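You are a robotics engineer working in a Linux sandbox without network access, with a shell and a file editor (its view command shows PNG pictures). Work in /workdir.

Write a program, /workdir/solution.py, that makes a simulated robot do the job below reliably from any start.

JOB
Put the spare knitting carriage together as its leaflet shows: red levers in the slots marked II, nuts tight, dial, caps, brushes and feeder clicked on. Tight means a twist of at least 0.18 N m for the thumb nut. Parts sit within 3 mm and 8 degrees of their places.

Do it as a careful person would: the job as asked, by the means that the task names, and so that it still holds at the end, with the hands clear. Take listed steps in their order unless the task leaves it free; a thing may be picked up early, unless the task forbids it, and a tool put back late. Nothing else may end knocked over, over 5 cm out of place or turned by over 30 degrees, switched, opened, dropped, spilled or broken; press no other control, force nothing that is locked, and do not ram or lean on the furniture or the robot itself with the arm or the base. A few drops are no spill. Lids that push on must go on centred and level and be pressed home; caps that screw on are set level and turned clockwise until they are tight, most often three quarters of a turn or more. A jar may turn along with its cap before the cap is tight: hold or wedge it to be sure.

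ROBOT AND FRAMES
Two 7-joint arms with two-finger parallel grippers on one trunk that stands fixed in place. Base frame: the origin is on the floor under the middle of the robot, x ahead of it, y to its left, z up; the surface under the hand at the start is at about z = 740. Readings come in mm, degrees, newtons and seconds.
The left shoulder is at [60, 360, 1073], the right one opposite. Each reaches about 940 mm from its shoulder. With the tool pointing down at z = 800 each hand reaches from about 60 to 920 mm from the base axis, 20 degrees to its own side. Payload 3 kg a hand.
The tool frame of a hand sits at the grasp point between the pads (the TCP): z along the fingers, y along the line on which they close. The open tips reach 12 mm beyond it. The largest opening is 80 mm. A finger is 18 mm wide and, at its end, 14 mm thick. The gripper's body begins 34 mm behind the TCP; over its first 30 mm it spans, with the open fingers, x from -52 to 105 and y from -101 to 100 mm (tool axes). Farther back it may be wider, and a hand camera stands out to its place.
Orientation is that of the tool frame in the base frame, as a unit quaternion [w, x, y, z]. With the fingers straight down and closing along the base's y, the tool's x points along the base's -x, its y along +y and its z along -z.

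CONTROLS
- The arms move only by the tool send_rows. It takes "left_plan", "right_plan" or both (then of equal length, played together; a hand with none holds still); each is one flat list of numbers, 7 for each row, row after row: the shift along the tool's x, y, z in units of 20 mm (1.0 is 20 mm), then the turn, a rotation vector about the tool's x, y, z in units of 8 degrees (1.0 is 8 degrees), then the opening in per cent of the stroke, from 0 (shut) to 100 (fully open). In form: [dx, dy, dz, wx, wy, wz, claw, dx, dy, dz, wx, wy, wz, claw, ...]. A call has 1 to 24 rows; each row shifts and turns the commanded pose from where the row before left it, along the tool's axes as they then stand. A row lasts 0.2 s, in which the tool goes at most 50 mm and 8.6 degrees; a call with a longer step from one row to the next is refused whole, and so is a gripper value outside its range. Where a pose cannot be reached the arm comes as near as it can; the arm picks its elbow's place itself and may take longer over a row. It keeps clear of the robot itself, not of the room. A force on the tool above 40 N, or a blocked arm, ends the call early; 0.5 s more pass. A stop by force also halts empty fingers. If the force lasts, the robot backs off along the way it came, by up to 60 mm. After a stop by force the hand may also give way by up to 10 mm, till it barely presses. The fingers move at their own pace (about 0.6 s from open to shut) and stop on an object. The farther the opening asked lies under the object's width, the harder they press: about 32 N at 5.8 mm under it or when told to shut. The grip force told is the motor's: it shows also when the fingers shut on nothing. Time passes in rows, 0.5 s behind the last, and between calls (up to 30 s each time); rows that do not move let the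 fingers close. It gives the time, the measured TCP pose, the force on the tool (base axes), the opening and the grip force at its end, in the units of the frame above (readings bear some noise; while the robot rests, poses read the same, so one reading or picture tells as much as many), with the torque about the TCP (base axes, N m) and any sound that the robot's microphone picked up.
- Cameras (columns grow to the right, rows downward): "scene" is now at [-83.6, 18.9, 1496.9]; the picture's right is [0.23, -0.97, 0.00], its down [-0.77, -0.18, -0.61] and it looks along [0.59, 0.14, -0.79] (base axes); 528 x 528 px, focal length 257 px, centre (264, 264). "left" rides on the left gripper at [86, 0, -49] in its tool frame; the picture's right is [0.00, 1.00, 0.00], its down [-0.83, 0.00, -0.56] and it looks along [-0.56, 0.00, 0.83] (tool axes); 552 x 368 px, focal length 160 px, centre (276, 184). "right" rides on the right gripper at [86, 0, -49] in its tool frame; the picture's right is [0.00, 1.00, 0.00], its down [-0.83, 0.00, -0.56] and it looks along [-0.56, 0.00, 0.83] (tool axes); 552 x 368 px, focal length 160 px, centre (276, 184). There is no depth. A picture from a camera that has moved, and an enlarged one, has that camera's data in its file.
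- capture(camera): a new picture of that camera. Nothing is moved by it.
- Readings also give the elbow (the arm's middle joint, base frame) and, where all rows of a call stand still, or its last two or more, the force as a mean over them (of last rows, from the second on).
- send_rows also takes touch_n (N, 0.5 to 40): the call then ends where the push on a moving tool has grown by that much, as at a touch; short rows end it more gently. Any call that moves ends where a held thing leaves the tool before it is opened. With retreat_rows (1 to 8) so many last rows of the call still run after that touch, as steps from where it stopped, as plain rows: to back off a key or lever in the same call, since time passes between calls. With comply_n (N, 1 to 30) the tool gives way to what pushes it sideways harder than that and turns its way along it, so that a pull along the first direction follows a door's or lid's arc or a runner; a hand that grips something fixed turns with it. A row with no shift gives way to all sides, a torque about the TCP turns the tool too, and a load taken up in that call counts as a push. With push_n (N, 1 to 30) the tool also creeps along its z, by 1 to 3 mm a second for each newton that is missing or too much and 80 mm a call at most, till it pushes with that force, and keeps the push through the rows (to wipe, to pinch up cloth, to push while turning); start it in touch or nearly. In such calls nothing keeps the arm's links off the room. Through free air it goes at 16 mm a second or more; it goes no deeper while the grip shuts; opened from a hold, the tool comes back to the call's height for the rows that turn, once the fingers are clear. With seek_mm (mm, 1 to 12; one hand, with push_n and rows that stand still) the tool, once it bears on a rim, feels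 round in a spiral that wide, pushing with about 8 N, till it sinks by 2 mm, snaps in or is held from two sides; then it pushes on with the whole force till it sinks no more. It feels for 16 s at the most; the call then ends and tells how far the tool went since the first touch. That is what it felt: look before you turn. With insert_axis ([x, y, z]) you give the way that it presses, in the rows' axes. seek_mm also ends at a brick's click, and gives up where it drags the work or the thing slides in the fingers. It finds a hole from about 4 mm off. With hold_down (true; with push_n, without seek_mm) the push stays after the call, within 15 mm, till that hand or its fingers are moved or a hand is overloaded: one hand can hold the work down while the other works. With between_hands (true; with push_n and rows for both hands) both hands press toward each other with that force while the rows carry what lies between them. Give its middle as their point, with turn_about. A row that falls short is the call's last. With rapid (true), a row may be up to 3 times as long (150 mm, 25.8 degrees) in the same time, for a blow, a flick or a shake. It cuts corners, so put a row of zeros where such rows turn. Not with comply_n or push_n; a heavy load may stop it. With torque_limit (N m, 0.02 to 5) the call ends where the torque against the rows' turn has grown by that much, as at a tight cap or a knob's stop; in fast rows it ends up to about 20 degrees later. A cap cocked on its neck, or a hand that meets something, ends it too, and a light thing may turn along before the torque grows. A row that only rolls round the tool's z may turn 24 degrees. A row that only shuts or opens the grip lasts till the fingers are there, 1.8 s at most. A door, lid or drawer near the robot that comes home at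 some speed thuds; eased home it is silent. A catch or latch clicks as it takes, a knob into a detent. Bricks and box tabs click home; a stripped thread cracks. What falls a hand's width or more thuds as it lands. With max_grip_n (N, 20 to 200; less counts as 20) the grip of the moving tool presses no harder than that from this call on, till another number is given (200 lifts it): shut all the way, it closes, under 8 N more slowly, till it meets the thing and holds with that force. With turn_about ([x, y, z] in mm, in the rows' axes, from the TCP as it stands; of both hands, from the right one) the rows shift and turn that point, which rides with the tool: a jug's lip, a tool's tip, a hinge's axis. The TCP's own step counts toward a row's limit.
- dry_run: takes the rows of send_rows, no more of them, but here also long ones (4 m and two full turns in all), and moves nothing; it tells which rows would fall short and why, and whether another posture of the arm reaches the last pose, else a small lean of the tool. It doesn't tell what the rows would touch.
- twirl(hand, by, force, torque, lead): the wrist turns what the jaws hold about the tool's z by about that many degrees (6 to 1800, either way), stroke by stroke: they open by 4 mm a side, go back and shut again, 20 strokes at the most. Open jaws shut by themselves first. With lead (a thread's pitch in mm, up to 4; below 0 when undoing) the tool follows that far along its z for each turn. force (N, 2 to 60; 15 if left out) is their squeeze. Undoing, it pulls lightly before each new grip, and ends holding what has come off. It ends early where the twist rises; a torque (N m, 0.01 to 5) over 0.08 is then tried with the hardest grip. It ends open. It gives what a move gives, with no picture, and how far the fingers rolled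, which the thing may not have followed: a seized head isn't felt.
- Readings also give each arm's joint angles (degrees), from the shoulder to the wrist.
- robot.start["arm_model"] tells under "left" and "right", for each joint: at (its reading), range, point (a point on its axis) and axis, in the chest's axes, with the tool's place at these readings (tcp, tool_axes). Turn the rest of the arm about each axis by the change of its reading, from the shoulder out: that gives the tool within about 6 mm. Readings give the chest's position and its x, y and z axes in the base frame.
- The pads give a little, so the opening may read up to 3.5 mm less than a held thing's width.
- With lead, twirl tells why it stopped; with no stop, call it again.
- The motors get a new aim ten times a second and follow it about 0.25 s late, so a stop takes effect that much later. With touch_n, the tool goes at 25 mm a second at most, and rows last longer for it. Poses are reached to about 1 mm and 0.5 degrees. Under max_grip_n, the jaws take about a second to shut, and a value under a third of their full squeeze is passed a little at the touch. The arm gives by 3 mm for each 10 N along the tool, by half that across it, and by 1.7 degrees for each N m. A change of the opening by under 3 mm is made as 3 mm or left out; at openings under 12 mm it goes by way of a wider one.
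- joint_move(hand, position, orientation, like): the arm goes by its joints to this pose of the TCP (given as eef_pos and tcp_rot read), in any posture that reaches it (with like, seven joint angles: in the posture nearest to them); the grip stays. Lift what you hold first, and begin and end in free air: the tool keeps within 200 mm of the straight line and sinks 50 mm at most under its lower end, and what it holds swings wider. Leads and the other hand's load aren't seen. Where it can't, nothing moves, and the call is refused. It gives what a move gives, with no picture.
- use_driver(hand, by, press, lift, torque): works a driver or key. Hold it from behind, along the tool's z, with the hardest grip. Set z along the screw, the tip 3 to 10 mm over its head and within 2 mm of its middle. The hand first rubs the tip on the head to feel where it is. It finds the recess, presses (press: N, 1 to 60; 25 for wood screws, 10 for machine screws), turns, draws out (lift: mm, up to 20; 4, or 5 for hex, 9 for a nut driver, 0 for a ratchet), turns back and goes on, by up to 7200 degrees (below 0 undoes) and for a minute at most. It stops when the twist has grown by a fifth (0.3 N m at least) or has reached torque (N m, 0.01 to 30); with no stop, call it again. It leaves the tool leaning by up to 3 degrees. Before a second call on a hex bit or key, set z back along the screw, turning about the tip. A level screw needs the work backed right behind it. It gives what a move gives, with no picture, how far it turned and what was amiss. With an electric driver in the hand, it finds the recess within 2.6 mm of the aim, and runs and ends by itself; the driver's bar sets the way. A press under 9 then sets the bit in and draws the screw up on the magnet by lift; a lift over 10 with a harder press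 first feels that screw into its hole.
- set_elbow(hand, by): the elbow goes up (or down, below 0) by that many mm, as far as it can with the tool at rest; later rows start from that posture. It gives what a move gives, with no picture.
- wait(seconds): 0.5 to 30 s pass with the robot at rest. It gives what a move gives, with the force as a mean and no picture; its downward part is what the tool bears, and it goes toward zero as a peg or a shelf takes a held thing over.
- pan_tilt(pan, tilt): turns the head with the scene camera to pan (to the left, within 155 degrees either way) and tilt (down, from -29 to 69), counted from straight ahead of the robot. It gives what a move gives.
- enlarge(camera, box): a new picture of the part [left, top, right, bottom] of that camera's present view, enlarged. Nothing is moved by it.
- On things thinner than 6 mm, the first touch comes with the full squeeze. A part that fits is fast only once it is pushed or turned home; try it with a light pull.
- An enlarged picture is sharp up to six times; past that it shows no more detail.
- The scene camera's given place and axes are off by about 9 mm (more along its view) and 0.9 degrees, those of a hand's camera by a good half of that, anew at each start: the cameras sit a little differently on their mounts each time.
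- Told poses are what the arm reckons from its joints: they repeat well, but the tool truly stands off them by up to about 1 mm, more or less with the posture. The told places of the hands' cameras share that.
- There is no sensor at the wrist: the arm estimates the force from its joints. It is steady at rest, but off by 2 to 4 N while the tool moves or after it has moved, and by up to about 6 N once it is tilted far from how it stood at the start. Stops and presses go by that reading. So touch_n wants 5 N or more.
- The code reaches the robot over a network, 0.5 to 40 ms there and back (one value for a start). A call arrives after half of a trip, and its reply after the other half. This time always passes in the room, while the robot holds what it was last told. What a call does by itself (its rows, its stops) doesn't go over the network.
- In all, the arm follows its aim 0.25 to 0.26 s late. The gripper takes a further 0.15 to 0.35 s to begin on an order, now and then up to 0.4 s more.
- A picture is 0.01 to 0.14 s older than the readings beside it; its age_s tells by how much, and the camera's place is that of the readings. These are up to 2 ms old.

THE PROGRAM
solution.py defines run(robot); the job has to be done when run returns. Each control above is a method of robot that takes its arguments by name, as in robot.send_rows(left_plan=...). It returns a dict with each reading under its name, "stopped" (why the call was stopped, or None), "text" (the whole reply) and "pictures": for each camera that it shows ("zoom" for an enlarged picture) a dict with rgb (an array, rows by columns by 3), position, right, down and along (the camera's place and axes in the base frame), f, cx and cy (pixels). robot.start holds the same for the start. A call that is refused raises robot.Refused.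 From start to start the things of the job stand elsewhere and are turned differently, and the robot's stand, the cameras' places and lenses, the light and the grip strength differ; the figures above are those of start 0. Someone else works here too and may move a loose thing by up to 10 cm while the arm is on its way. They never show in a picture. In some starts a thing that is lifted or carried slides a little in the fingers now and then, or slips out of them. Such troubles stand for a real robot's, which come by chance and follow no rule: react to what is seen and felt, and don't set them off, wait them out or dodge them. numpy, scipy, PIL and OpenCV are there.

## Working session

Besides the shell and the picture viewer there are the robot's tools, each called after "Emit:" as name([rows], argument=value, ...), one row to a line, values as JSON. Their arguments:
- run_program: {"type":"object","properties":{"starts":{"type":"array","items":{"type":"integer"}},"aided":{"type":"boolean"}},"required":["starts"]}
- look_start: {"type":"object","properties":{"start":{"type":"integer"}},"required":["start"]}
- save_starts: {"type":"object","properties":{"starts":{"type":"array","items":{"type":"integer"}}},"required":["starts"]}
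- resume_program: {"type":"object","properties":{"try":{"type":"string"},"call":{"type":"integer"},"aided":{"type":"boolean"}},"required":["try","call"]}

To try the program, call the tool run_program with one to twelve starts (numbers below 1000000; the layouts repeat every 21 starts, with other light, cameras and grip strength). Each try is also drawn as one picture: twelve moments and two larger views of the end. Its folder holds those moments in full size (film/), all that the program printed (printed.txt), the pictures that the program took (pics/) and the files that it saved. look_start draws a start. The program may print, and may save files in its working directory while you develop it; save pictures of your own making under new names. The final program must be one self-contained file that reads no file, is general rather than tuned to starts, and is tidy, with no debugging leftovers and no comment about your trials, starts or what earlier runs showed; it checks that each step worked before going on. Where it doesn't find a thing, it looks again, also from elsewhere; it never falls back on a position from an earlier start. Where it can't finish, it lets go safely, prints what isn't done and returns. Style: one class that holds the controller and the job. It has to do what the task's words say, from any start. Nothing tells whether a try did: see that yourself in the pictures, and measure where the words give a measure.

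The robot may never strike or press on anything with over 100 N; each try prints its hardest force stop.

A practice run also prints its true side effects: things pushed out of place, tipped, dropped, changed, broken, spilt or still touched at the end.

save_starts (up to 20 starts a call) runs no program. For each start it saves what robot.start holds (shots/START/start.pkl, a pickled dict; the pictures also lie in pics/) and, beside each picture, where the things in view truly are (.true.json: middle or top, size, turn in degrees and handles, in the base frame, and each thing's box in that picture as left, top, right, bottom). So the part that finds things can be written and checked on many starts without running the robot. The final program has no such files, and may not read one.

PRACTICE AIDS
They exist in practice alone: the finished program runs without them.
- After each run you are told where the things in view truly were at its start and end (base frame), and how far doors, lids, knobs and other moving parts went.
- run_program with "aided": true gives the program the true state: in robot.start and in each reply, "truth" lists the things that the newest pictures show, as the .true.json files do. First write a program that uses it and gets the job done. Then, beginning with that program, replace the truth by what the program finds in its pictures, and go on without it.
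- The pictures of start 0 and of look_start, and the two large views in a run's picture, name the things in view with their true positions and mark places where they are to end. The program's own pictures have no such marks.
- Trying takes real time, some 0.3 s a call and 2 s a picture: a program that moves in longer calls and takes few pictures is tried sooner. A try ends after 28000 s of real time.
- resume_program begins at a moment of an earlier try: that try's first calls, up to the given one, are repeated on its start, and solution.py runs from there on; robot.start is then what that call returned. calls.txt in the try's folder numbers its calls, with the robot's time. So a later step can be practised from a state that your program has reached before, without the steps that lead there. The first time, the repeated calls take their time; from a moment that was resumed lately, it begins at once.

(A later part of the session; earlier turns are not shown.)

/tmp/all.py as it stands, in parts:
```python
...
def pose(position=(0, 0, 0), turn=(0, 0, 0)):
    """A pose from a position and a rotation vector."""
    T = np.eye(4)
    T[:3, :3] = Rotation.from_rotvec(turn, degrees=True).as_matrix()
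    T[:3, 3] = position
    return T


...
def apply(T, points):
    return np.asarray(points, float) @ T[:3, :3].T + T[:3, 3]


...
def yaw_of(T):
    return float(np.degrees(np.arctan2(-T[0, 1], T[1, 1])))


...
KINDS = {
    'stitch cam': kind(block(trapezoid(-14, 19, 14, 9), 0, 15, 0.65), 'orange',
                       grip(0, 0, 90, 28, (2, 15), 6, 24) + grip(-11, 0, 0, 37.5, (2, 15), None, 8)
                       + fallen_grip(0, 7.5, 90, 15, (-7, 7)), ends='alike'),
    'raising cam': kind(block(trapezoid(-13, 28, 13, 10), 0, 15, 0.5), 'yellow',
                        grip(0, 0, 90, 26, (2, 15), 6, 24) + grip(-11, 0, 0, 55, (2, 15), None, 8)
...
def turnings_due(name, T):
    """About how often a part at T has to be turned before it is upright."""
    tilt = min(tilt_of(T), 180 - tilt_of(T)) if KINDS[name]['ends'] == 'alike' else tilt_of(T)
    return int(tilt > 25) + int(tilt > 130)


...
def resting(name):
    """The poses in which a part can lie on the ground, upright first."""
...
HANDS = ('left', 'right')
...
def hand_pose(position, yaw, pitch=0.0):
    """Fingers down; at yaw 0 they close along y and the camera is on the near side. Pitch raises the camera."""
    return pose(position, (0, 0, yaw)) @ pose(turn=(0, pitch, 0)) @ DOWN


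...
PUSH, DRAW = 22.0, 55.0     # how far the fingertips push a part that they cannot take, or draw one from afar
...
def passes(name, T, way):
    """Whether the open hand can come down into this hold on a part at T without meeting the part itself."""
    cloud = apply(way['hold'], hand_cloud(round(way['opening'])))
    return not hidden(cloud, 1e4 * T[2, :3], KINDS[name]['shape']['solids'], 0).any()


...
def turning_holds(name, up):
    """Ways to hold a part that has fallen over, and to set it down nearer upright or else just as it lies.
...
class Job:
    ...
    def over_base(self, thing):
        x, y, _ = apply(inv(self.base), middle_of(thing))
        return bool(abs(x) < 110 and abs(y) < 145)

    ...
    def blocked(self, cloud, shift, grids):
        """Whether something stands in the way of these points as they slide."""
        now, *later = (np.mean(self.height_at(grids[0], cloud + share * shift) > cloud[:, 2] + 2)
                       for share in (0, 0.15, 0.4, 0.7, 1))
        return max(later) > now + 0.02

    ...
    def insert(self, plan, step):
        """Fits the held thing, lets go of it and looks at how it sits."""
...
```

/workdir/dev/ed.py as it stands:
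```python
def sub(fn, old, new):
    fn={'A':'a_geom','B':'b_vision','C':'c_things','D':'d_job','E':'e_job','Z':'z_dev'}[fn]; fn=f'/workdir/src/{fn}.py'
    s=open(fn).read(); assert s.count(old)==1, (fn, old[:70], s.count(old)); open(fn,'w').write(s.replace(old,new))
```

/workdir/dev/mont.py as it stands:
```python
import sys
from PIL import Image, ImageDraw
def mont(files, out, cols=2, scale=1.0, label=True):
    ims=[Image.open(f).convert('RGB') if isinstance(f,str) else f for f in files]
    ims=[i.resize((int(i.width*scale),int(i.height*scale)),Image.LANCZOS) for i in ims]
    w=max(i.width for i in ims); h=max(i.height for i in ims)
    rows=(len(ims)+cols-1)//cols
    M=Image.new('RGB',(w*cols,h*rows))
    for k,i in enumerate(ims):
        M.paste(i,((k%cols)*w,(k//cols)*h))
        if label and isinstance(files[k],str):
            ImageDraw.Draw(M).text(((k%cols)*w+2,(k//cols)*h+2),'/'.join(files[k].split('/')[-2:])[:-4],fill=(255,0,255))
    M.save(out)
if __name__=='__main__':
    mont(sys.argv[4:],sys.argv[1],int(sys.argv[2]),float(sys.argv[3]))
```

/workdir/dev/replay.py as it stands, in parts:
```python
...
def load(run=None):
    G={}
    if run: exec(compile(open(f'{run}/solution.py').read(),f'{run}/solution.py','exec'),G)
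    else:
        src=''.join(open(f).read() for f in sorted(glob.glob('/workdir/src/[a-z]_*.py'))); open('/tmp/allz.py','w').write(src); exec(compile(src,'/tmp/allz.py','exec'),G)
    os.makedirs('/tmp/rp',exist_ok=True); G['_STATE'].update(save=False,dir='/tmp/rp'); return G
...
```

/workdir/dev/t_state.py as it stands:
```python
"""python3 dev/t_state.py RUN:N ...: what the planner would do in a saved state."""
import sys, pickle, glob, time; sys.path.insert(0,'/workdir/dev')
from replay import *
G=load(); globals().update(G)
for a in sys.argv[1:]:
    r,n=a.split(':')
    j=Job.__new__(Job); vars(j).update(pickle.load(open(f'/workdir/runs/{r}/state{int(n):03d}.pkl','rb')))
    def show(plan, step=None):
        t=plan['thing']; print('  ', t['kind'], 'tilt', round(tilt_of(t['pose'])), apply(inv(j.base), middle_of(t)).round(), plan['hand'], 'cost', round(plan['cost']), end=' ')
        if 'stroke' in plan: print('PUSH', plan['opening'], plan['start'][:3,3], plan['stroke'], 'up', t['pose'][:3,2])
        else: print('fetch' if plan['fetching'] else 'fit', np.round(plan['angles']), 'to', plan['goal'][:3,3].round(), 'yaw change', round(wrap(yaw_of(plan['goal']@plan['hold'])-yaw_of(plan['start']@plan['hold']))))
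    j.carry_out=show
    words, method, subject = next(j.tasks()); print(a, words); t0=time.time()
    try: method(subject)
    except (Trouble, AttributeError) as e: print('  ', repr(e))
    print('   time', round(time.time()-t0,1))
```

```bash
cd /workdir && python3 - <<'EOF'
import glob,re
for f in sorted(glob.glob('runs/0[23]*/notes.txt')):
    L=open(f).read().split('\n')
    last=None
    for i,l in enumerate(L):
        if 'LOCATED' in l: last=l
        if ' PUSH ' in l and 'located True' in l:
            nxt=next((m for m in L[i:] if 'LOCATED' in m),'')
            pt=next((m for m in L[i:i+4] if 'pushed to' in m),'')
            g=lambda s:re.sub(r'\.\d\d','',s.split('LOCATED')[1]) if s else ''
            if f.startswith(('runs/037_start106','runs/037_start108')) and int(l.split()[0])>210: continue
            print(f[5:17],l.split()[0],g(last),'|',re.sub(r'\.\d\d','',l.split('True')[1].split('up')[0]),'touch' if 'touch' in pt else '','->',g(nxt).split('tilt')[-1])
EOF
```

```text
028_start23/ 111  stitch cam 0 tilt 89 yaw -19 [540 60 753] |  cost 66 [564 48 781] [539 56 781]   ->  1 yaw 48 [522 66 747]
028_start24/ 531  hold lever 1 tilt 0 yaw 160 [639 -128 755] |  cost 67 [465 178 758] [447 159 758]   ->  89 yaw 105 [441 151 745]
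028_start24/ 558  hold lever 0 tilt 89 yaw 105 [441 151 745] |  cost 68 [465 174 758] [447 156 758]   ->  88 yaw 103 [441 149 746]
028_start24/ 594  hold lever 0 tilt 88 yaw 103 [441 149 746] |  cost 70 [429 177 758] [435 152 758]   ->  88 yaw 105 [446 129 745]
028_start24/ 771  slip lever 0 tilt 91 yaw -69 [594 66 766] |  cost 81 [641 67 784] [613 72 784]   ->  76 yaw -85 [576 69 764]
028_start24/ 800  slip lever 0 tilt 76 yaw -85 [576 69 764] |  cost 73 [549 49 780] [572 65 780]   ->  76 yaw -82 [578 69 764]
028_start24/ 822  slip lever 0 tilt 76 yaw -82 [578 69 764] |  cost 74 [552 48 780] [574 66 780]   ->  91 yaw -86 [580 71 760]
028_start24/ 850  slip lever 0 tilt 91 yaw -86 [580 71 760] |  cost 105 [543 98 773] [566 87 773]  touch ->  90 yaw -86 [580 71 760]
028_start28/ 449  hold lever 0 tilt 92 yaw -126 [561 26 776] |  cost 65 [556 55 804] [573 11 804]   ->  90 yaw 2 [551 -36 746]
028_start30/ 250  hold lever 0 tilt 151 yaw 115 [592 339 764] |  cost 77 [612 314 794] [580 336 794]   ->  151 yaw 128 [582 342 764]
028_start30/ 273  hold lever 0 tilt 151 yaw 128 [582 342 764] |  cost 79 [612 320 794] [577 334 794]   ->  140 yaw 141 [562 346 761]
028_start30/ 294  hold lever 0 tilt 140 yaw 141 [562 346 761] |  cost 78 [534 311 793] [560 343 793]  touch ->  139 yaw 142 [572 359 761]
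028_start30/ 315  hold lever 0 tilt 139 yaw 142 [572 359 761] |  cost 78 [563 316 793] [568 355 793]   ->  119 yaw 173 [572 379 754]
028_start30/ 338  hold lever 0 tilt 119 yaw 173 [572 379 754] |  cost 72 [586 346 786] [569 383 786]   ->  119 yaw 174 [564 398 754]
028_start30/ 394  stitch cam 0 tilt 1 yaw -0 [632 286 770] |  cost 74 [583 361 786] [564 397 786]   ->  140 yaw 173 [555 428 746]
028_start30/ 472  hold lever 0 tilt 92 yaw 155 [645 450 746] |  cost 67 [671 470 758] [650 455 758]   ->  92 yaw 156 [643 450 746]
028_start30/ 494  hold lever 0 tilt 92 yaw 156 [643 450 746] |  cost 71 [671 450 758] [645 447 758]   ->  92 yaw 149 [638 444 746]
028_start34/ 115  raising cam 0 tilt 90 yaw 167 [772 226 752] |  cost 95 [764 180 771] [773 220 771]   ->  90 yaw 172 [775 247 752]
029_start18/ 139  stitch cam 1 tilt 1 yaw -14 [713 -160 747] |  cost 57 [699 -180 781] [720 -197 781]   ->  2 yaw -141 [728 -208 747]
029_start18/ 606  nut 0 tilt 16 yaw 87 [588 74 758] |  cost 153 [590 42 777] [588 70 777]  touch ->  17 yaw 176 [588 76 758]
029_start18/ 633  nut 0 tilt 17 yaw 176 [588 76 758] |  cost 153 [590 43 777] [587 71 777]  touch ->  17 yaw -166 [588 76 759]
029_start18/ 654  nut 0 tilt 17 yaw -166 [588 76 759] |  cost 153 [592 44 778] [588 71 778]  touch ->  16 yaw 130 [587 76 758]
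029_start18/ 676  nut 0 tilt 16 yaw 130 [587 76 758] |  cost 155 [586 43 777] [587 71 777]  touch ->  0 yaw 50 [588 76 758]
029_start18/ 765  nut 0 tilt 17 yaw 1 [587 75 758] |  cost 181 [583 43 777] [583 70 777]  touch ->  18 yaw 26 [587 75 759]
029_start18/ 787  nut 0 tilt 18 yaw 26 [587 75 759] |  cost 179 [586 43 777] [583 70 777]  touch ->  2 yaw 15 [588 76 757]
029_start18/ 830  nut 0 tilt 17 yaw 83 [587 76 759] |  cost 180 [588 43 777] [583 70 777]  touch ->  17 yaw 88 [587 76 758]
029_start18/ 856  nut 0 tilt 17 yaw 88 [587 76 758] |  cost 180 [589 43 777] [583 70 777]  touch ->  7 yaw 121 [587 76 758]
029_start18/ 877  nut 0 tilt 7 yaw 121 [587 76 758] |  cost 224 [582 44 775] [586 71 775]  touch ->  7 yaw 27 [587 76 758]
029_start18/ 898  nut 0 tilt 7 yaw 27 [587 76 758] |  cost 215 [592 44 775] [588 71 775]  touch ->  17 yaw 21 [586 76 759]
029_start18/ 927  nut 0 tilt 17 yaw 21 [586 76 759] |  cost 190 [555 84 778] [581 76 778]  touch ->  9 yaw 63 [589 75 758]
029_start18/ 953  nut 0 tilt 9 yaw 63 [589 75 758] |  cost 198 [584 44 776] [588 70 776]  touch ->  18 yaw 1 [588 76 758]
029_start18/ 980  nut 0 tilt 18 yaw 1 [588 76 758] |  cost 213 [585 43 778] [587 71 778]  touch ->  16 yaw 130 [588 76 758]
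029_start18/ 1007  nut 0 tilt 16 yaw 130 [588 76 758] |  cost 239 [583 43 776] [584 71 776]  touch ->  17 yaw 3 [588 76 758]
029_start18/ 1028  nut 0 tilt 17 yaw 3 [588 76 758] |  cost 246 [586 43 777] [584 71 777]  touch ->  3 yaw -19 [590 77 757]
029_start23/ 428  hold lever 0 tilt 0 yaw -139 [623 -76 755] |  cost 133 [731 -95 757] [705 -93 757]   ->  92 yaw -1 [675 -98 745]
029_start23/ 451  hold lever 0 tilt 92 yaw -1 [675 -98 745] |  cost 138 [695 -117 757] [677 -98 757]   ->  93 yaw 3 [671 -90 745]
029_start26/ 225  stitch cam 0 tilt 3 yaw -0 [632 114 769] |  cost 128 [675 -2 805] [646 0 805]   ->  91 yaw -94 [601 -23 745]
029_start26/ 349  slip lever 0 tilt 88 yaw 5 [649 149 769] |  cost 199 [674 180 782] [658 160 782]  touch ->  88 yaw -1 [641 145 769]
029_start26/ 371  slip lever 0 tilt 88 yaw -1 [641 145 769] |  cost 189 [682 121 782] [664 139 782]  touch ->  88 yaw 1 [641 145 769]
029_start26/ 393  slip lever 0 tilt 88 yaw 1 [641 145 769] |  cost 190 [682 123 782] [663 140 782]  touch ->  88 yaw 3 [640 145 769]
029_start26/ 416  slip lever 0 tilt 88 yaw 3 [640 145 769] |  cost 227 [675 114 782] [661 135 782]  touch ->  89 yaw 25 [636 146 769]
029_start27/ 96  stitch cam 0 tilt 90 yaw 6 [433 244 753] |  cost 57 [460 259 781] [434 248 781]   ->  90 yaw 7 [414 237 753]
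029_start27/ 121  stitch cam 0 tilt 90 yaw 7 [414 237 753] |  cost 58 [441 253 780] [415 242 780]   ->  90 yaw 8 [396 230 753]
029_start27/ 144  stitch cam 0 tilt 90 yaw 8 [396 230 753] |  cost 58 [422 238 781] [396 235 781]   ->  1 yaw -61 [379 228 747]
029_start27/ 796  handle 0 tilt 94 yaw -142 [738 380 750] |  cost 174 [766 280 770] [756 305 770]   ->  94 yaw -140 [738 387 750]
029_start27/ 817  handle 0 tilt 94 yaw -140 [738 387 750] |  cost 200 [755 287 764] [751 313 764]   ->  94 yaw -139 [737 393 750]
029_start39/ 176  raising cam 0 tilt 90 yaw 128 [543 41 769] |  cost 79 [520 65 805] [547 45 805]   ->  0 yaw 76 [555 24 760]
029_start39/ 459  hold lever 0 tilt 0 yaw 179 [628 61 777] |  cost 179 [626 -14 764] [652 -17 764]   ->  91 yaw 153 [688 -10 747]
029_start5/n 242  hold lever 0 tilt 91 yaw 40 [591 143 766] |  cost 167 [598 187 778] [589 162 778]   ->  90 yaw 41 [584 123 767]
029_start5/n 460  hold lever 0 tilt 0 yaw 76 [569 -57 756] |  cost 133 [438 83 757] [436 57 757]   ->  93 yaw 32 [438 21 746]
029_start5/n 631  tripper 0 tilt 89 yaw 131 [545 167 770] |  cost 164 [583 170 785] [556 169 785]   ->  89 yaw 151 [498 100 748]
029_start7/n 136  stitch cam 1 tilt 0 yaw -66 [691 -128 747] |  cost 57 [464 36 780] [438 37 780]   ->  1 yaw -71 [417 34 747]
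033_start49/ 88  |  cost 86 [909 -194 769] [-26 -6 -1]   ->  0 yaw -38 [924 -153 747]
033_start49/ 113  stitch cam 1 tilt 0 yaw -38 [924 -153 747] |  cost 91 [912 -202 769] [-51 20 -1]   ->  0 yaw -39 [881 -136 747]
034_start73/ 381  slip lever 0 tilt 135 yaw 115 [657 1 769] |  cost 200 [680 35 802] [-34 -38 0]  touch ->  132 yaw 123 [655 2 771]
034_start73/ 408  slip lever 0 tilt 132 yaw 123 [655 2 771] |  cost 203 [666 41 803] [-22 -45 0]  touch ->  132 yaw 120 [655 1 770]
034_start73/ 432  slip lever 0 tilt 132 yaw 120 [655 1 770] |  cost 203 [670 45 802] [-24 -44 0]   ->  132 yaw 119 [655 1 771]
034_start73/ 448  slip lever 0 tilt 132 yaw 119 [655 1 771] |  cost 200 [682 39 803] [-35 -37 0]  touch ->  131 yaw 119 [660 3 771]
034_start73/ 469  slip lever 0 tilt 131 yaw 119 [660 3 771] |  cost 202 [680 45 802] [-29 -41 0]  touch ->  127 yaw 114 [661 3 771]
034_start73/ 496  slip lever 0 tilt 127 yaw 114 [661 3 771] |  cost 169 [663 49 801] [-14 -46 0]   ->  127 yaw 114 [661 3 770]
034_start73/ 526  slip lever 0 tilt 127 yaw 114 [661 3 770] |  cost 158 [663 50 800] [-13 -46 0]  touch ->  126 yaw 112 [660 1 771]
034_start73/ 552  slip lever 0 tilt 126 yaw 112 [660 1 771] |  cost 160 [663 48 801] [-14 -46 0]  touch ->  126 yaw 111 [660 1 771]
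034_start73/ 618  slip lever 0 tilt 126 yaw 111 [660 1 771] |  cost 167 [664 48 801] [-14 -43 0]   ->  126 yaw 111 [660 1 770]
034_start73/ 633  slip lever 0 tilt 126 yaw 111 [660 1 770] |  cost 167 [664 47 800] [-14 -43 0]  touch ->  125 yaw 108 [661 1 771]
034_start73/ 656  slip lever 0 tilt 125 yaw 108 [661 1 771] |  cost 166 [654 44 801] [-3 -41 0]  touch ->  126 yaw 111 [660 1 771]
034_start73/ 683  slip lever 0 tilt 126 yaw 111 [660 1 771] |  cost 169 [674 40 801] [-26 -39 0]   ->  127 yaw 111 [660 1 771]
034_start73/ 713  slip lever 0 tilt 127 yaw 111 [660 1 771] |  cost 167 [685 34 801] [-37 -32 0]  touch ->  130 yaw 116 [657 1 771]
034_start73/ 736  slip lever 0 tilt 130 yaw 116 [657 1 771] |  cost 198 [644 35 803] [3 -38 0]  touch ->  130 yaw 109 [658 0 771]
034_start73/ 775  slip lever 0 tilt 130 yaw 109 [658 0 771] |  cost 200 [684 38 802] [-36 -36 0]  touch ->  126 yaw 108 [660 1 770]
034_start73/ 801  slip lever 0 tilt 126 yaw 108 [660 1 770] |  cost 171 [686 33 800] [-38 -31 0]  touch ->  127 yaw 108 [659 0 771]
034_start73/ 828  slip lever 0 tilt 127 yaw 108 [659 0 771] |  cost 171 [684 29 801] [-42 -32 0]  touch ->  134 yaw 116 [642 -5 770]
034_start73/ 1053  slip lever 0 tilt 89 yaw 158 [652 -19 771] |  cost 166 [640 5 786] [10 -23 0]   ->  72 yaw 178 [653 -25 772]
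034_start74/ 102  stitch cam 0 tilt 90 yaw -133 [425 -5 752] |  cost 55 [410 -24 781] [13 26 0]   ->  1 yaw -64 [437 12 747]
034_start75/ 768  nut 0 tilt 56 yaw 111 [513 243 752] |  cost 63 [521 276 773] [-9 -30 0]   ->  0 yaw -5 [515 229 750]
034_start77/ 344  stitch cam 1 tilt 1 yaw 0 [632 235 768] |  cost 139 [524 258 772] [2 -39 0]  touch ->  92 yaw 61 [511 197 753]
034_start77/ 371  hold lever 0 tilt 92 yaw 61 [511 197 753] |  cost 135 [523 241 767] [1 -32 0]   ->  91 yaw 47 [503 187 745]
034_start77/ 900  handle 0 tilt 94 yaw -143 [715 222 796] |  cost 180 [719 126 816] [-3 26 0]   ->  94 yaw -142 [715 222 795]
034_start77/ 923  handle 0 tilt 94 yaw -142 [715 222 795] |  cost 182 [696 129 816] [3 26 0]   ->  94 yaw -142 [715 222 796]
034_start77/ 946  handle 0 tilt 94 yaw -142 [715 222 796] |  cost 184 [720 120 816] [-3 26 0]   ->  94 yaw -142 [715 222 795]
034_start77/ 965  handle 0 tilt 94 yaw -142 [715 222 795] |  cost 186 [701 222 808] [17 -19 -0]  touch ->  52 yaw -0 [720 197 791]
034_start77/ 987  tripper 0 tilt 52 yaw -0 [720 197 791] |  cost 217 [699 225 815] [14 -25 0]  touch ->  53 yaw -0 [720 197 791]
034_start77/ 1010  tripper 0 tilt 53 yaw -0 [720 197 791] |  cost 215 [708 226 816] [6 -26 0]  touch ->  51 yaw -1 [720 197 791]
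034_start77/ 1035  tripper 0 tilt 51 yaw -1 [720 197 791] |  cost 212 [732 225 816] [-15 -25 0]  touch ->  52 yaw -0 [720 197 791]
034_start77/ 1059  tripper 0 tilt 52 yaw -0 [720 197 791] |  cost 217 [709 220 816] [6 -26 0]  touch ->  53 yaw -2 [720 197 791]
034_start77/ 1083  tripper 0 tilt 53 yaw -2 [720 197 791] |  cost 221 [684 207 816] [31 -10 0]  touch ->  94 yaw -5 [725 196 790]
034_start77/ 1106  tripper 0 tilt 94 yaw -5 [725 196 790] |  cost 175 [619 255 815] [24 -10 -0]   ->  94 yaw -142 [717 220 795]
034_start77/ 1129  handle 0 tilt 94 yaw -142 [717 220 795] |  cost 228 [703 218 813] [21 -15 0]   ->  89 yaw 34 [745 214 748]
034_start79/ 274  stitch cam 1 tilt 2 yaw 0 [632 213 769] |  cost 83 [656 10 779] [-15 25 0]   ->  92 yaw -13 [619 31 746]
034_start79/ 324  hold lever 0 tilt 92 yaw -13 [619 31 746] |  cost 133 [662 51 758] [-24 -8 0]   ->  92 yaw -11 [603 25 746]
034_start79/ 1377  brush 0 tilt 123 yaw -149 [575 157 764] |  cost 178 [573 181 789] [1 -32 0]   ->  122 yaw -98 [576 135 764]
034_start80/ 174  slip lever 0 tilt 91 yaw -129 [701 219 769] |  cost 199 [657 228 782] [23 -10 -0]   ->  108 yaw -121 [721 213 766]
034_start80/ 195  slip lever 0 tilt 108 yaw -121 [721 213 766] |  cost 164 [755 237 783] [-25 -24 0]   ->  109 yaw -115 [720 201 766]
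034_start80/ 216  slip lever 0 tilt 109 yaw -115 [720 201 766] |  cost 165 [759 195 784] [-31 -2 0]   ->  109 yaw -115 [720 201 766]
034_start80/ 258  raising cam 1 tilt 0 yaw -11 [454 177 747] |  cost 162 [716 230 784] [2 -31 -0]   ->  34 yaw -129 [726 181 779]
035_start84/ 286  hold lever 0 tilt 0 yaw -179 [629 61 777] |  cost 55 [599 27 774] [-21 -16 -0]   ->  92 yaw 30 [580 -18 746]
035_start84/ 314  slip lever 0 tilt 92 yaw 30 [580 -18 746] |  cost 168 [547 -42 760] [18 18 0]   ->  91 yaw 9 [598 -15 746]
035_start84/ 379  feeder 0 tilt 0 yaw 30 [604 -39 752] |  cost 144 [625 -13 760] [-25 2 0]   ->  91 yaw -3 [576 -16 746]
035_start85/ 268  slip lever 0 tilt 91 yaw -73 [672 205 770] |  cost 176 [715 191 786] [-22 12 0]   ->  89 yaw -103 [659 219 768]
035_start85/ 291  slip lever 0 tilt 89 yaw -103 [659 219 768] |  cost 193 [701 205 782] [-22 12 0]   ->  92 yaw -96 [642 223 768]
035_start85/ 342  slip lever 0 tilt 92 yaw -96 [642 223 768] |  cost 197 [678 251 782] [-20 -16 0]  touch ->  90 yaw -97 [642 222 769]
035_start85/ 365  slip lever 0 tilt 90 yaw -97 [642 222 769] |  cost 208 [682 241 781] [-24 -10 0]  touch ->  91 yaw -96 [642 223 769]
035_start85/ 388  slip lever 0 tilt 91 yaw -96 [642 223 769] |  cost 218 [685 239 781] [-23 -10 0]   ->  90 yaw -96 [642 223 769]
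035_start85/ 417  slip lever 0 tilt 90 yaw -96 [642 223 769] |  cost 218 [685 239 781] [-23 -10 0]  touch ->  93 yaw -95 [642 223 769]
035_start85/ 440  slip lever 0 tilt 93 yaw -95 [642 223 769] |  cost 254 [683 243 782] [-23 -10 0]  touch ->  92 yaw -95 [642 223 769]
035_start85/ 463  slip lever 0 tilt 92 yaw -95 [642 223 769] |  cost 268 [680 249 782] [-20 -16 0]   ->  92 yaw -95 [642 223 769]
035_start85/ 492  slip lever 0 tilt 92 yaw -95 [642 223 769] |  cost 267 [680 249 782] [-20 -16 0]  touch ->  92 yaw -95 [642 223 768]
035_start85/ 515  slip lever 0 tilt 92 yaw -95 [642 223 768] |  cost 317 [678 252 782] [-20 -16 0]  touch ->  92 yaw -95 [642 222 768]
035_start85/ 536  slip lever 0 tilt 92 yaw -95 [642 222 768] |  cost 350 [680 248 781] [-20 -16 0]  touch ->  89 yaw -96 [642 222 769]
035_start85/ 557  slip lever 0 tilt 89 yaw -96 [642 222 769] |  cost 364 [683 242 782] [-23 -10 0]  touch ->  93 yaw -96 [642 222 769]
035_start85/ 580  slip lever 0 tilt 93 yaw -96 [642 222 769] |  cost 262 [681 241 782] [-23 -10 0]  touch ->  91 yaw -96 [642 222 769]
035_start85/ 603  slip lever 0 tilt 91 yaw -96 [642 222 769] |  cost 424 [680 247 782] [-20 -16 0]  touch ->  93 yaw -96 [642 222 768]
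035_start85/ 626  slip lever 0 tilt 93 yaw -96 [642 222 768] |  cost 322 [682 240 782] [-24 -10 0]  touch ->  92 yaw -96 [642 222 769]
035_start85/ 649  slip lever 0 tilt 92 yaw -96 [642 222 769] |  cost 382 [681 241 782] [-23 -10 0]  touch ->  92 yaw -96 [642 222 768]
035_start85/ 672  slip lever 0 tilt 92 yaw -96 [642 222 768] |  cost 436 [683 242 782] [-23 -10 0]  touch ->  91 yaw -96 [642 222 769]
035_start85/ 693  slip lever 0 tilt 91 yaw -96 [642 222 769] |  cost 440 [681 241 782] [-23 -10 0]  touch ->  92 yaw -95 [642 222 768]
035_start85/ 716  slip lever 0 tilt 92 yaw -95 [642 222 768] |  cost 449 [685 239 782] [-23 -10 0]  touch ->  92 yaw -95 [642 222 768]
035_start86/ 310  slip lever 0 tilt 91 yaw -71 [715 134 769] |  cost 171 [756 142 782] [-24 -8 0]   ->  90 yaw -75 [695 129 769]
035_start86/ 333  slip lever 0 tilt 90 yaw -75 [695 129 769] |  cost 203 [735 152 781] [-18 -18 0]  touch ->  90 yaw -85 [692 125 768]
035_start86/ 415  slip lever 0 tilt 90 yaw -85 [692 125 768] |  cost 199 [720 91 781] [-14 21 0]  touch ->  90 yaw -84 [692 126 768]
035_start86/ 441  slip lever 0 tilt 90 yaw -84 [692 126 768] |  cost 202 [733 106 782] [-23 10 0]  touch ->  90 yaw -85 [692 126 769]
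035_start86/ 466  slip lever 0 tilt 90 yaw -85 [692 126 769] |  cost 202 [727 97 782] [-19 16 0]   ->  90 yaw -85 [692 126 769]
035_start86/ 529  stitch cam 0 tilt 0 yaw 16 [645 67 770] |  cost 202 [727 97 782] [-19 16 0]  touch ->  90 yaw -84 [692 126 768]
035_start86/ 570  slip lever 0 tilt 90 yaw -84 [692 126 768] |  cost 234 [733 106 781] [-23 10 0]  touch ->  90 yaw -84 [692 126 768]
035_start86/ 592  slip lever 0 tilt 90 yaw -84 [692 126 768] |  cost 209 [731 107 781] [-23 10 0]   ->  89 yaw -84 [692 126 769]
035_start86/ 641  slip lever 0 tilt 89 yaw -84 [692 126 769] |  cost 247 [730 101 781] [-20 16 0]  touch ->  90 yaw -84 [692 126 768]
035_start86/ 662  slip lever 0 tilt 90 yaw -84 [692 126 768] |  cost 220 [731 107 781] [-23 10 0]  touch ->  90 yaw -85 [692 126 768]
035_start86/ 683  slip lever 0 tilt 90 yaw -85 [692 126 768] |  cost 286 [732 105 781] [-23 11 0]  touch ->  90 yaw -85 [692 126 768]
035_start86/ 717  slip lever 0 tilt 90 yaw -85 [692 126 768] |  cost 231 [719 91 782] [-14 21 0]  touch ->  89 yaw -82 [693 127 769]
035_start86/ 760  slip lever 0 tilt 89 yaw -82 [693 127 769] |  cost 225 [732 109 782] [-23 10 0]  touch ->  92 yaw -83 [692 127 769]
035_start86/ 787  slip lever 0 tilt 92 yaw -83 [692 127 769] |  cost 262 [731 102 782] [-20 16 0]  touch ->  91 yaw -83 [692 127 769]
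035_start86/ 813  slip lever 0 tilt 91 yaw -83 [692 127 769] |  cost 278 [731 108 782] [-23 10 0]  touch ->  90 yaw -83 [692 127 768]
035_start86/ 838  slip lever 0 tilt 90 yaw -83 [692 127 768] |  cost 284 [732 108 781] [-23 10 0]  touch ->  91 yaw -83 [692 127 769]
035_start86/ 865  slip lever 0 tilt 91 yaw -83 [692 127 769] |  cost 321 [731 102 782] [-20 16 0]  touch ->  91 yaw -83 [692 127 768]
035_start86/ 890  slip lever 0 tilt 91 yaw -83 [692 127 768] |  cost 322 [731 102 781] [-20 16 0]  touch ->  91 yaw -82 [693 127 768]
035_start87/ 1281  brush 0 tilt 15 yaw 2 [581 39 768] |  cost 142 [522 28 776] [-13 38 0]   ->  178 yaw -168 [507 72 749]
035_start88/ 342  hold lever 0 tilt 90 yaw 124 [615 -2 748] |  cost 180 [589 -38 762] [17 19 0]  touch ->  97 yaw -96 [611 -6 763]
035_start88/ 434  hold lever 0 tilt 94 yaw 131 [626 3 754] |  cost 160 [644 -37 767] [-5 30 0]   ->  90 yaw 134 [623 -0 749]
035_start88/ 467  hold lever 0 tilt 90 yaw 134 [623 -0 749] |  cost 189 [629 -43 762] [-6 25 0]   ->  93 yaw 137 [620 -2 759]
035_start88/ 485  hold lever 0 tilt 93 yaw 137 [620 -2 759] |  cost 47 [592 24 785] [47 -29 -0]   ->  97 yaw 135 [623 0 754]
035_start88/ 511  hold lever 0 tilt 97 yaw 135 [623 0 754] |  cost 170 [581 -16 773] [55 12 0]   ->  93 yaw 134 [623 -0 751]
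035_start88/ 559  hold lever 0 tilt 93 yaw 134 [623 -0 751] |  cost 181 [637 -46 768] [0 36 0]   ->  96 yaw 134 [623 0 753]
035_start88/ 610  tripper 1 tilt 0 yaw -73 [607 -131 749] |  cost 174 [599 -34 765] [19 17 0]   ->  88 yaw 134 [624 0 749]
035_start88/ 637  hold lever 0 tilt 88 yaw 134 [624 0 749] |  cost 183 [598 -32 763] [18 18 0]   ->  97 yaw 48 [615 -10 763]
035_start88/ 697  hold lever 0 tilt 95 yaw 136 [623 0 756] |  cost 127 [585 19 779] [58 -17 -0]   ->  89 yaw 134 [624 1 749]
035_start88/ 713  hold lever 0 tilt 89 yaw 134 [624 1 749] |  cost 161 [670 -5 764] [-26 0 0]   ->  88 yaw 131 [613 4 747]
035_start88/ 735  hold lever 0 tilt 88 yaw 131 [613 4 747] |  cost 156 [609 -40 759] [1 25 0]  touch ->  91 yaw 130 [613 4 746]
035_start88/ 762  hold lever 0 tilt 91 yaw 130 [613 4 746] |  cost 156 [608 -40 758] [2 26 0]  touch -> 
035_start89/ 781  cap 1 tilt 0 yaw 28 [667 42 769] |  cost 181 [642 30 783] [23 11 0]  touch ->  0 yaw -168 [680 48 770]
035_start90/ 1131  brush 0 tilt 5 yaw 0 [598 142 772] |  cost 151 [512 177 775] [-5 37 0]   ->  178 yaw -10 [512 226 749]
037_start106 181  stitch cam 0 tilt 89 yaw 111 [468 195 754] |  cost 54 [475 176 774] [-9 24 0]   ->  89 yaw 111 [460 216 754]
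037_start106 202  stitch cam 0 tilt 89 yaw 111 [460 216 754] |  cost 54 [468 197 774] [-9 24 0]   ->  89 yaw 111 [452 236 754]
037_start107 241  stitch cam 0 tilt 90 yaw -113 [520 19 752] |  cost 55 [512 -3 781] [4 29 0]   ->  90 yaw -108 [523 40 752]
037_start107 266  stitch cam 1 tilt 90 yaw -108 [523 40 752] |  cost 56 [517 16 781] [1 29 0]   ->  0 yaw -42 [527 60 747]
037_start108 147  raising cam 0 tilt 90 yaw -172 [591 -68 753] |  cost 57 [617 -65 772] [-25 -3 -0]   ->  89 yaw -172 [570 -72 753]
037_start108 203  raising cam 0 tilt 89 yaw -172 [418 -57 753] |  cost 56 [444 -53 772] [-25 -3 -0]   ->  89 yaw -172 [396 -59 753]
037_start112 412  slip lever 0 tilt 107 yaw -148 [747 126 749] |  cost 176 [750 172 765] [2 -25 0]   ->  104 yaw -140 [745 110 748]
037_start112 433  slip lever 0 tilt 104 yaw -140 [745 110 748] |  cost 190 [754 48 776] [7 -26 -1]  touch ->  90 yaw -139 [743 109 747]
037_start112 474  slip lever 0 tilt 89 yaw -139 [743 109 747] |  cost 197 [748 63 760] [2 25 0]   ->  92 yaw -149 [746 130 748]
```

```bash
cd /workdir && grep -n "def plan_push" -A32 dev/src_v8/e_job.py; grep -n "def push" -A22 dev/src_v8/e_job.py | grep -v sinker | tail -24
```

```text
112:    def plan_push(self, thing):
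113-        """The best way to push a thing with the shut fingers: so that it tips nearer upright, or into the open."""
114-        name, cloud, up, best = thing['kind'], cloud_of(thing), thing['pose'][:3, 2], None
115-        before, after, due = self.surroundings(), self.surroundings(thing), turnings_due(name, thing['pose'])
116-        outward = unit(next(iter(self.free_spots(thing, after[1])), (0, 0)) - middle_of(thing)[:2])
117-        for turn, depth in itertools.product(range(0, 360, 15), (6, 12)):
118-            height = max(np.ptp(cloud[:, 2]) - depth, 2)
119-            frame = flat(0, 0, cloud[:, 2].min() + height, turn + np.degrees(np.arctan2(-up[1], -up[0])))
120-            way, points = frame[:3, 0], apply(inv(frame), cloud)
121-            met, behind = points[points[:, 2] > -1], points[:, 0].min() - 4
122-            due_then = turnings_due(name, pushed(name, inv(frame) @ thing['pose'], height))
123-            blocked = self.blocked(cloud, PUSH * way, after)
124-            if due_then < due and not blocked:
125-                effort = 50 + 30 * due_then + 4 * way @ up - 2 * way[:2] @ outward
126-            else:
127-                effort = 105 + 30 * due + 25 * blocked - 12 * way[:2] @ outward
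128-            for hand, yaw, pitch in itertools.product(HANDS, (0, 90, 180, 270), (0, -18, 18)):
129-                tip = (behind - (15 if yaw % 180 else 9), met[:, 1].mean(), 0)
130-                plan = dict(thing=thing, hand=hand, opening=0, stroke=(met[:, 0].min() + PUSH - behind) * way,
131-                            start=frame @ hand_pose(tip, yaw, pitch) @ pose((0, 0, -12)),
132-                            cost=effort + 30 * self.over_base(thing) + depth / 3 + abs(pitch) / 3)
133-                if plan['cost'] < cost_of(best):
134-                    plan['cost'] += self.fits(hand, plan['start'], 0, before) + max(
135-                        self.fits(hand, T, 0, after) for T in hand_poses(plan)[1:])
136-                    best = min(best, plan, key=cost_of)
137-        return best
138-
139-    def plan_with_neighbours(self, thing, goal, depth=2):
140-        """The next move toward getting a thing to its goal: its own, or that of a part which is in the way."""
141-        plan = self.plan_move(thing, goal, self.surroundings(thing))
142-        alone = self.plan_move(thing, goal, self.heights(self.fitted)) if depth and cost_of(plan) > 30 else None
143-        if tilt_of(thing['pose']) > 60:
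144-            plan = min(plan, self.plan_push(thing), key=cost_of)
--
529:    def push(self, plan):
530-        """Pushes or draws a thing, if its pose is from a close look; in any case it is looked for afterwards."""
531-        thing, hand, start, drawing = plan['thing'], plan['hand'], plan['start'], plan['opening'] > 0
532-        thing['astray'] = True
533-        note('PUSH', thing['kind'], hand, 'located', thing.get('located'), 'cost', plan['cost'], start[:3, 3], plan['stroke'], 'up', thing['pose'][:3, 2])  #DEV
534-        if not thing.pop('located', False) or thing.get('pushes', 0) > 1 and self.make_room(thing):
535-            return
536-        thing['pushes'] = thing.get('pushes', 0) + 1
537-        self.use(hand)
538-        self.claw[hand] = plan['opening']
539-        self.shunned.append((hand, start))
540-        self.travel(hand, lifted(start, 40))
541-        touched = self.move(hand, [lifted(start, 24), lifted(start, -4 * drawing)], 2, touch_n=8)
542-        if drawing or not touched:
543-            self.move(hand, [pose(plan['stroke']) @ self.aim[hand]], 2, touch_n=9)
544-            note('pushed to', self.tcp(hand)[:3, 3], brief(self.now))  #DEV
545-            self.move(hand, [between(self.aim[hand], start, 0.15)], 2)
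546-        self.rise(hand, 50)
547-        self.doubt_neighbours(thing)
548-
549-    def carry_out(self, plan, step=None):
550-        if 'stroke' in plan:
551-            return self.push(plan)
```

```bash
cd /workdir; for s in 107:175 112:394; do echo == $s; grep -E "MOVE|INJECT|TROUBLE|LOCATED|PUSH|LOST|bad grasp|MAKE ROOM" runs/037_start${s%:*}/notes.txt | awk -v n=${s#*:} '$1>=n' | sed -e 's/\.[0-9][0-9]//g' -e 's/ up \[.*//' | cut -c1-140 | head -24; done
```

```text
== 107:175
193  473s LOCATED stitch cam 0 tilt 90 yaw -113 [629 100 775]
193  473s MOVE 0 stitch cam fetch left cost 70 [0 0 -160 90 53 14] from [632 107 775] to [522 26 752] tilts 90 90
222  571s LOCATED stitch cam 0 tilt 90 yaw -113 [520 19 752]
222  571s MOVE 0 stitch cam fit left cost 5 [0 0 0] from [521 98 739] to [683 135 761] tilts 0 0
241  632s PUSH stitch cam right located True cost 55 [512 -3 781] [4 29 0]
266  723s LOCATED stitch cam 1 tilt 90 yaw -108 [523 40 752]
266  723s PUSH stitch cam left located True cost 56 [517 16 781] [1 29 0]
289  805s LOCATED stitch cam 1 tilt 0 yaw -42 [527 60 747]
289  805s MOVE 1 stitch cam fit left cost 1 [0 0 0] from [527 60 739] to [682 63 761] tilts 0 0
307  840s MOVE 2 raising cam fit left cost 9 [0 0 0] from [475 -52 739] to [743 99 761] tilts 0 0
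325  866s MOVE 3 hold lever fetch left cost 29 [28 0 8] from [813 -9 739] to [645 -105 739] tilts 0 0
335  883s INJECT hold lever at [29 -147 54] pitch -4
357  933s LOCATED hold lever 0 tilt 84 yaw 19 [708 -140 746]
357  933s MOVE 3 brush fetch right cost 17 [0 0 0] from [734 -135 739] to [645 -105 739] tilts 0 0
370  979s MOVE 3 hold lever fetch right cost 34 [37 0 8] from [886 -181 739] to [695 -280 739] tilts 0 0
386 1016s MOVE 3 hold lever fetch right cost 16 [0 0 0] from [696 -278 739] to [595 -155 739] tilts 0 0
399 1041s MOVE 3 hold lever fit left cost 1 [0 0 0] from [595 -155 739] to [680 188 761] tilts 0 0
412 1063s INJECT hold lever at [-47 -38 62] pitch -5
431 1104s LOCATED hold lever 0 tilt 92 yaw 60 [635 1 764]
== 112:394
412  907s LOCATED slip lever 0 tilt 107 yaw -148 [747 126 749]
412  907s PUSH slip lever left located True cost 176 [750 172 765] [2 -25 0]
433  985s LOCATED slip lever 0 tilt 104 yaw -140 [745 110 748]
433  985s PUSH slip lever left located True cost 190 [754 48 776] [7 -26 -1]
458 1060s LOCATED slip lever 0 tilt 90 yaw -139 [743 109 747]
474 1124s LOCATED slip lever 0 tilt 89 yaw -139 [743 109 747]
474 1124s PUSH slip lever left located True cost 197 [748 63 760] [2 25 0]
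509 1240s LOCATED slip lever 0 tilt 92 yaw -149 [746 130 748]
525 1294s LOCATED slip lever 0 tilt 90 yaw -149 [746 130 747]
541 1356s LOCATED slip lever 0 tilt 89 yaw -149 [746 129 747]
557 1423s LOCATED slip lever 0 tilt 90 yaw -149 [746 129 747]
573 1484s LOCATED slip lever 0 tilt 90 yaw -149 [746 129 747]
589 1546s LOCATED slip lever 0 tilt 90 yaw -149 [746 130 747]
605 1606s LOCATED slip lever 0 tilt 89 yaw -149 [746 129 747]
```

```bash
cd /workdir && grep -E "^ *[0-9]+ +[0-9]+s base " runs/037_start112/notes.txt | tail -1 | cut -c1-150; ls runs/037_start112/f*.jpg | awk -F/f '{n=$2+0; if ((n>395&&n<413)||(n>508&&n<526)) print}' | tr '\n' ' '; ls runs/037_start112/state* | tail -14 | sed 's/.*state//' | tr '\n' ' '; python3 dev/mont.py /tmp/m.png 3 0.7 $(ls runs/037_start112/f*.jpg | awk -F/f '{n=$2+0; if (n>395&&n<413) print}' | tail -3) $(ls runs/037_start112/f*.jpg | awk -F/f '{n=$2+0; if (n>508&&n<526) print}' | tail -3)
```

```text
 45   76s base [639.21 150.06 762.68] 0.30 leaflet [134.62 45.96 -22.00] 0.15
runs/037_start112/f400.jpg runs/037_start112/f401.jpg runs/037_start112/f402.jpg runs/037_start112/f403.jpg runs/037_start112/f406.jpg runs/037_start112/f407.jpg runs/037_start112/f411.jpg runs/037_start112/f412.jpg runs/037_start112/f509.jpg runs/037_start112/f513.jpg runs/037_start112/f514.jpg runs/037_start112/f515.jpg runs/037_start112/f516.jpg runs/037_start112/f519.jpg runs/037_start112/f520.jpg runs/037_start112/f524.jpg runs/037_start112/f525.jpg 396.pkl 412.pkl 419.pkl 433.pkl 441.pkl 458.pkl 474.pkl 481.pkl 509.pkl 525.pkl 541.pkl 557.pkl 573.pkl 589.pkl 
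```

View /tmp/m.png

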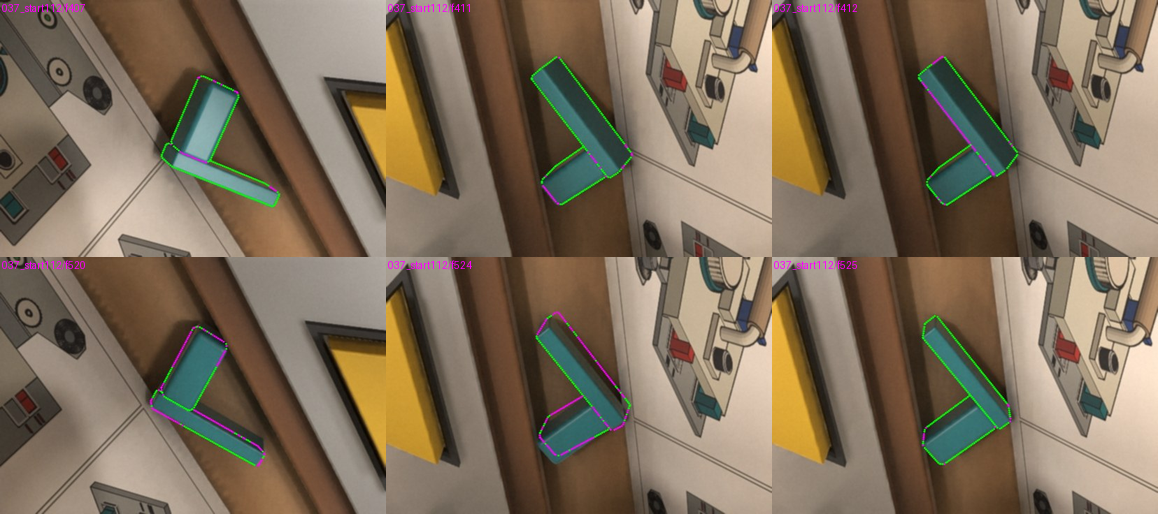

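```bash
cd /workdir/dev && python3 - <<'EOF'
from ed import sub
sub('E','''        for turn, depth in itertools.product(np.arange(0, 360, 15) + np.degrees(np.arctan2(-up[1], -up[0])), (6, 12)):
            height = max(np.ptp(cloud[:, 2]) - depth, 2)
''','''        turns = np.append(np.arange(0, 360, 15) + np.degrees(np.arctan2(-up[1], -up[0])),
                          np.arange(0, 360, 90) + yaw_of(self.base))
        for turn, depth, length in itertools.product(turns, (6, 12), (PUSH, DRAW)):
            height = max(np.ptp(cloud[:, 2]) - depth, 2)
''')
sub('E','''            blocked, outward = self.blocked(cloud, PUSH * way, grids), np.cos(np.radians(turn - heading))
            if due_then < due and not blocked:
                effort = 50 + 30 * due_then + 4 * way @ up - 2 * outward
            else:
                effort = 105 + 30 * due + 45 * blocked - 12 * outward
            for hand, yaw, pitch in itertools.product(HANDS, (0, 90, 180, 270), (0, -18, 18)):
                tip = (behind - (15 if yaw % 180 else 9), met[:, 1].mean(), 0)
                plan = dict(thing=thing, hand=hand, opening=0, stroke=(met[:, 0].min() + PUSH - behind) * way,
                            start=frame @ hand_pose(tip, yaw, pitch) @ pose((0, 0, -12)),
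                            cost=effort + 30 * self.over_base(thing) + depth / 3 + abs(pitch) / 3)
''','''            blocked, outward = self.blocked(cloud, length * way, grids), np.cos(np.radians(turn - heading))
            stroke = (met[:, 0].min() + length - behind) * way
            if due_then < due and not blocked and length == PUSH:
                effort = 50 + 30 * due_then + 4 * way @ up - 2 * outward
                stroke[2] = depth + 2       # the side that is pushed has to rise
            else:
                effort = 110 + 30 * due + 45 * blocked - 12 * outward - length / 4
            for hand, yaw, pitch, aside in itertools.product(HANDS, (0, 90, 180, 270), (0, -18, 18), (0, 6, -6)):
                tip = (behind - (15 if yaw % 180 else 9), met[:, 1].mean() + aside, 0)
                plan = dict(thing=thing, hand=hand, opening=0, stroke=stroke,
                            start=frame @ hand_pose(tip, yaw, pitch) @ pose((0, 0, -12)),
                            cost=effort + 30 * self.over_base(thing) + depth / 3 + abs(pitch) / 3 + abs(aside))
''')
EOF
cd .. && ls runs/037_start106/state* runs/037_start108/state* | sed 's/.*start//' | tr '\n' ' ' | cut -c1-600; timeout 500 python3 -u dev/t_state.py 037_start112:412 037_start112:433 037_start112:474 037_start112:525 037_start106:181 037_start108:147 037_start108:203 | cut -c1-200
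```

```text
106/state044.pkl 106/state064.pkl 106/state080.pkl 106/state095.pkl 106/state116.pkl 106/state133.pkl 106/state147.pkl 106/state165.pkl 106/state181.pkl 106/state188.pkl 106/state202.pkl 106/state211.pkl 106/state227.pkl 106/state234.pkl 106/state250.pkl 106/state259.pkl 106/state275.pkl 106/state282.pkl 106/state296.pkl 106/state306.pkl 106/state324.pkl 106/state331.pkl 106/state345.pkl 106/state352.pkl 106/state366.pkl 106/state375.pkl 106/state394.pkl 106/state404.pkl 106/state423.pkl 106/state436.pkl 108/state045.pkl 108/state052.pkl 108/state071.pkl 108/state092.pkl 108/state112.pkl 108/s
037_start112:412 clear away the slip lever
   slip lever tilt 107 [109. -24. -14.] left cost 171 PUSH 0 [754.26 172.65 771.22] [  0.27 -70.87   0.  ] up [-0.78 -0.56 -0.3 ]
   time 7.0
037_start112:433 clear away the slip lever
   slip lever tilt 105 [107. -40. -14.] left cost 189 PUSH 0 [758.01  65.62 769.85] [-0.24 63.06  0.  ] up [-0.71 -0.65 -0.25]
   time 4.9
037_start112:474 clear away the slip lever
   slip lever tilt 90 [105. -41. -15.] left cost 189 PUSH 0 [752.41  64.4  760.88] [-0.23 59.01  0.  ] up [-0.76 -0.65  0.  ]
   time 4.4
037_start112:525 clear away the slip lever
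   slip lever tilt 91 [108. -20. -15.] left cost 220 PUSH 0 [748.46 175.69 761.01] [  0.23 -59.03   0.  ] up [-0.86 -0.51 -0.01]
   time 7.1
037_start106:181 fit a stitch cam
   stitch cam tilt 90 [-170.  -55.   -8.] left cost 54 PUSH 0 [475.82 176.51 774.36] [-9.52 24.26  8.  ] up [ 0.37 -0.93  0.  ]
   time 1.8
037_start108:147 fit a raising cam
   raising cam tilt 90 [ -47. -218.   -9.] left cost 57 PUSH 0 [617.83 -65.31 772.08] [-25.77  -3.45   8.  ] up [ 0.99  0.13 -0.  ]
   time 128.9
037_start108:203 fit a raising cam
   raising cam tilt 90 [-220. -206.   -9.] left cost 56 PUSH 0 [444.71 -53.49 772.09] [-25.81  -3.39   8.  ] up [0.99 0.13 0.  ]
   time 162.4
```

```bash
cd /workdir && timeout 550 python3 -m cProfile -o /tmp/p.out dev/t_state.py 037_start108:203 | tail -1; python3 -c "
import pstats; pstats.Stats('/tmp/p.out').sort_stats('cumtime').print_stats(22)" | grep allz | cut -c1-120
```

```text
   time 163.3
        1    0.000    0.000  163.290  163.290 /tmp/allz.py:2169(fit)
        2    0.000    0.000  163.288   81.644 /tmp/allz.py:2174(<genexpr>)
        1    0.006    0.006  163.288  163.288 /tmp/allz.py:1758(plan_with_neighbours)
        2    0.000    0.000  160.162   80.081 /tmp/allz.py:1655(plan_move)
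        4    0.000    0.000  158.719   39.680 /tmp/allz.py:1662(<genexpr>)
       12    0.053    0.004  158.719   13.227 /tmp/allz.py:1641(settings_down)
      916    1.778    0.002  157.719    0.172 /tmp/allz.py:1592(pick_ups)
      448    0.056    0.000  156.423    0.349 /tmp/allz.py:1633(lies_handy)
    18696    0.708    0.000   73.662    0.004 /tmp/allz.py:925(passes)
    18696   53.256    0.003   69.603    0.004 /tmp/allz.py:190(hidden)
    19376    0.740    0.000   62.564    0.003 /tmp/allz.py:1577(best_turn)
    20034    1.476    0.000   59.662    0.003 /tmp/allz.py:1121(fits)
    38752    0.299    0.000   57.867    0.001 /tmp/allz.py:1580(<genexpr>)
    97142    2.684    0.000   42.794    0.000 /tmp/allz.py:1116(headroom)
    97702   15.037    0.000   26.598    0.000 /tmp/allz.py:1111(height_at)
    19894    5.727    0.000   23.878    0.001 /tmp/allz.py:837(wrist_roll)
    18696    0.670    0.000   16.616    0.001 /tmp/allz.py:1582(closes_freely)
```

```bash
cd /workdir && cat > /tmp/th.py <<'EOF'
import sys; sys.path.insert(0,'/workdir/dev')
from replay import *
G=load(); globals().update(G)
for name in ('stitch cam','raising cam'):
    for T in resting(name):
        if not turnings_due(name,T): continue
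        ws=turning_holds(name,tuple(T[2,:3].round(2)))
        good=[w for w in ws if turnings_due(name,w['rest'])==0]
        ok=sorted((w for w in good if passes(name,T,w)),key=cost_of)
        print(name,T[2,:3],'height',np.ptp(apply(T,KINDS[name]['cloud'])[:,2]).round(),len(ws),len(good),len(ok),[(round(w['cost']),w['width'],np.round(w['angles']).tolist()) for w in ok[:2]])
EOF
timeout 200 python3 /tmp/th.py
```

```text
stitch cam [-0.34  0.94  0.  ] height 35.0 570 0 0 []
stitch cam [-0.34 -0.94  0.  ] height 35.0 552 0 0 []
stitch cam [-1.  0.  0.] height 28.0 1404 264 264 [(29, 37.5, [-28.0, 48.0, -14.0, 1.0, 51.0, 14.0]), (29, 37.5, [-28.0, 48.0, 166.0, 179.0, 51.0, 14.0])]
stitch cam [1. 0. 0.] height 28.0 600 12 12 [(46, 37.5, [0.0, 48.0, -42.0, 1.0, 13.0, 14.0]), (46, 37.5, [0.0, 48.0, 138.0, 180.0, 12.0, 14.0])]
raising cam [1. 0. 0.] height 26.0 558 0 0 []
raising cam [-1.  0.  0.] height 26.0 1398 264 264 [(28, 55, [-28.0, 48.0, -14.0, 1.0, 51.0, 14.0]), (28, 55, [-28.0, 48.0, 166.0, 179.0, 51.0, 14.0])]
raising cam [-0.57  0.82 -0.  ] height 46.0 576 0 0 []
raising cam [-0.57 -0.82  0.  ] height 46.0 576 0 0 []
```

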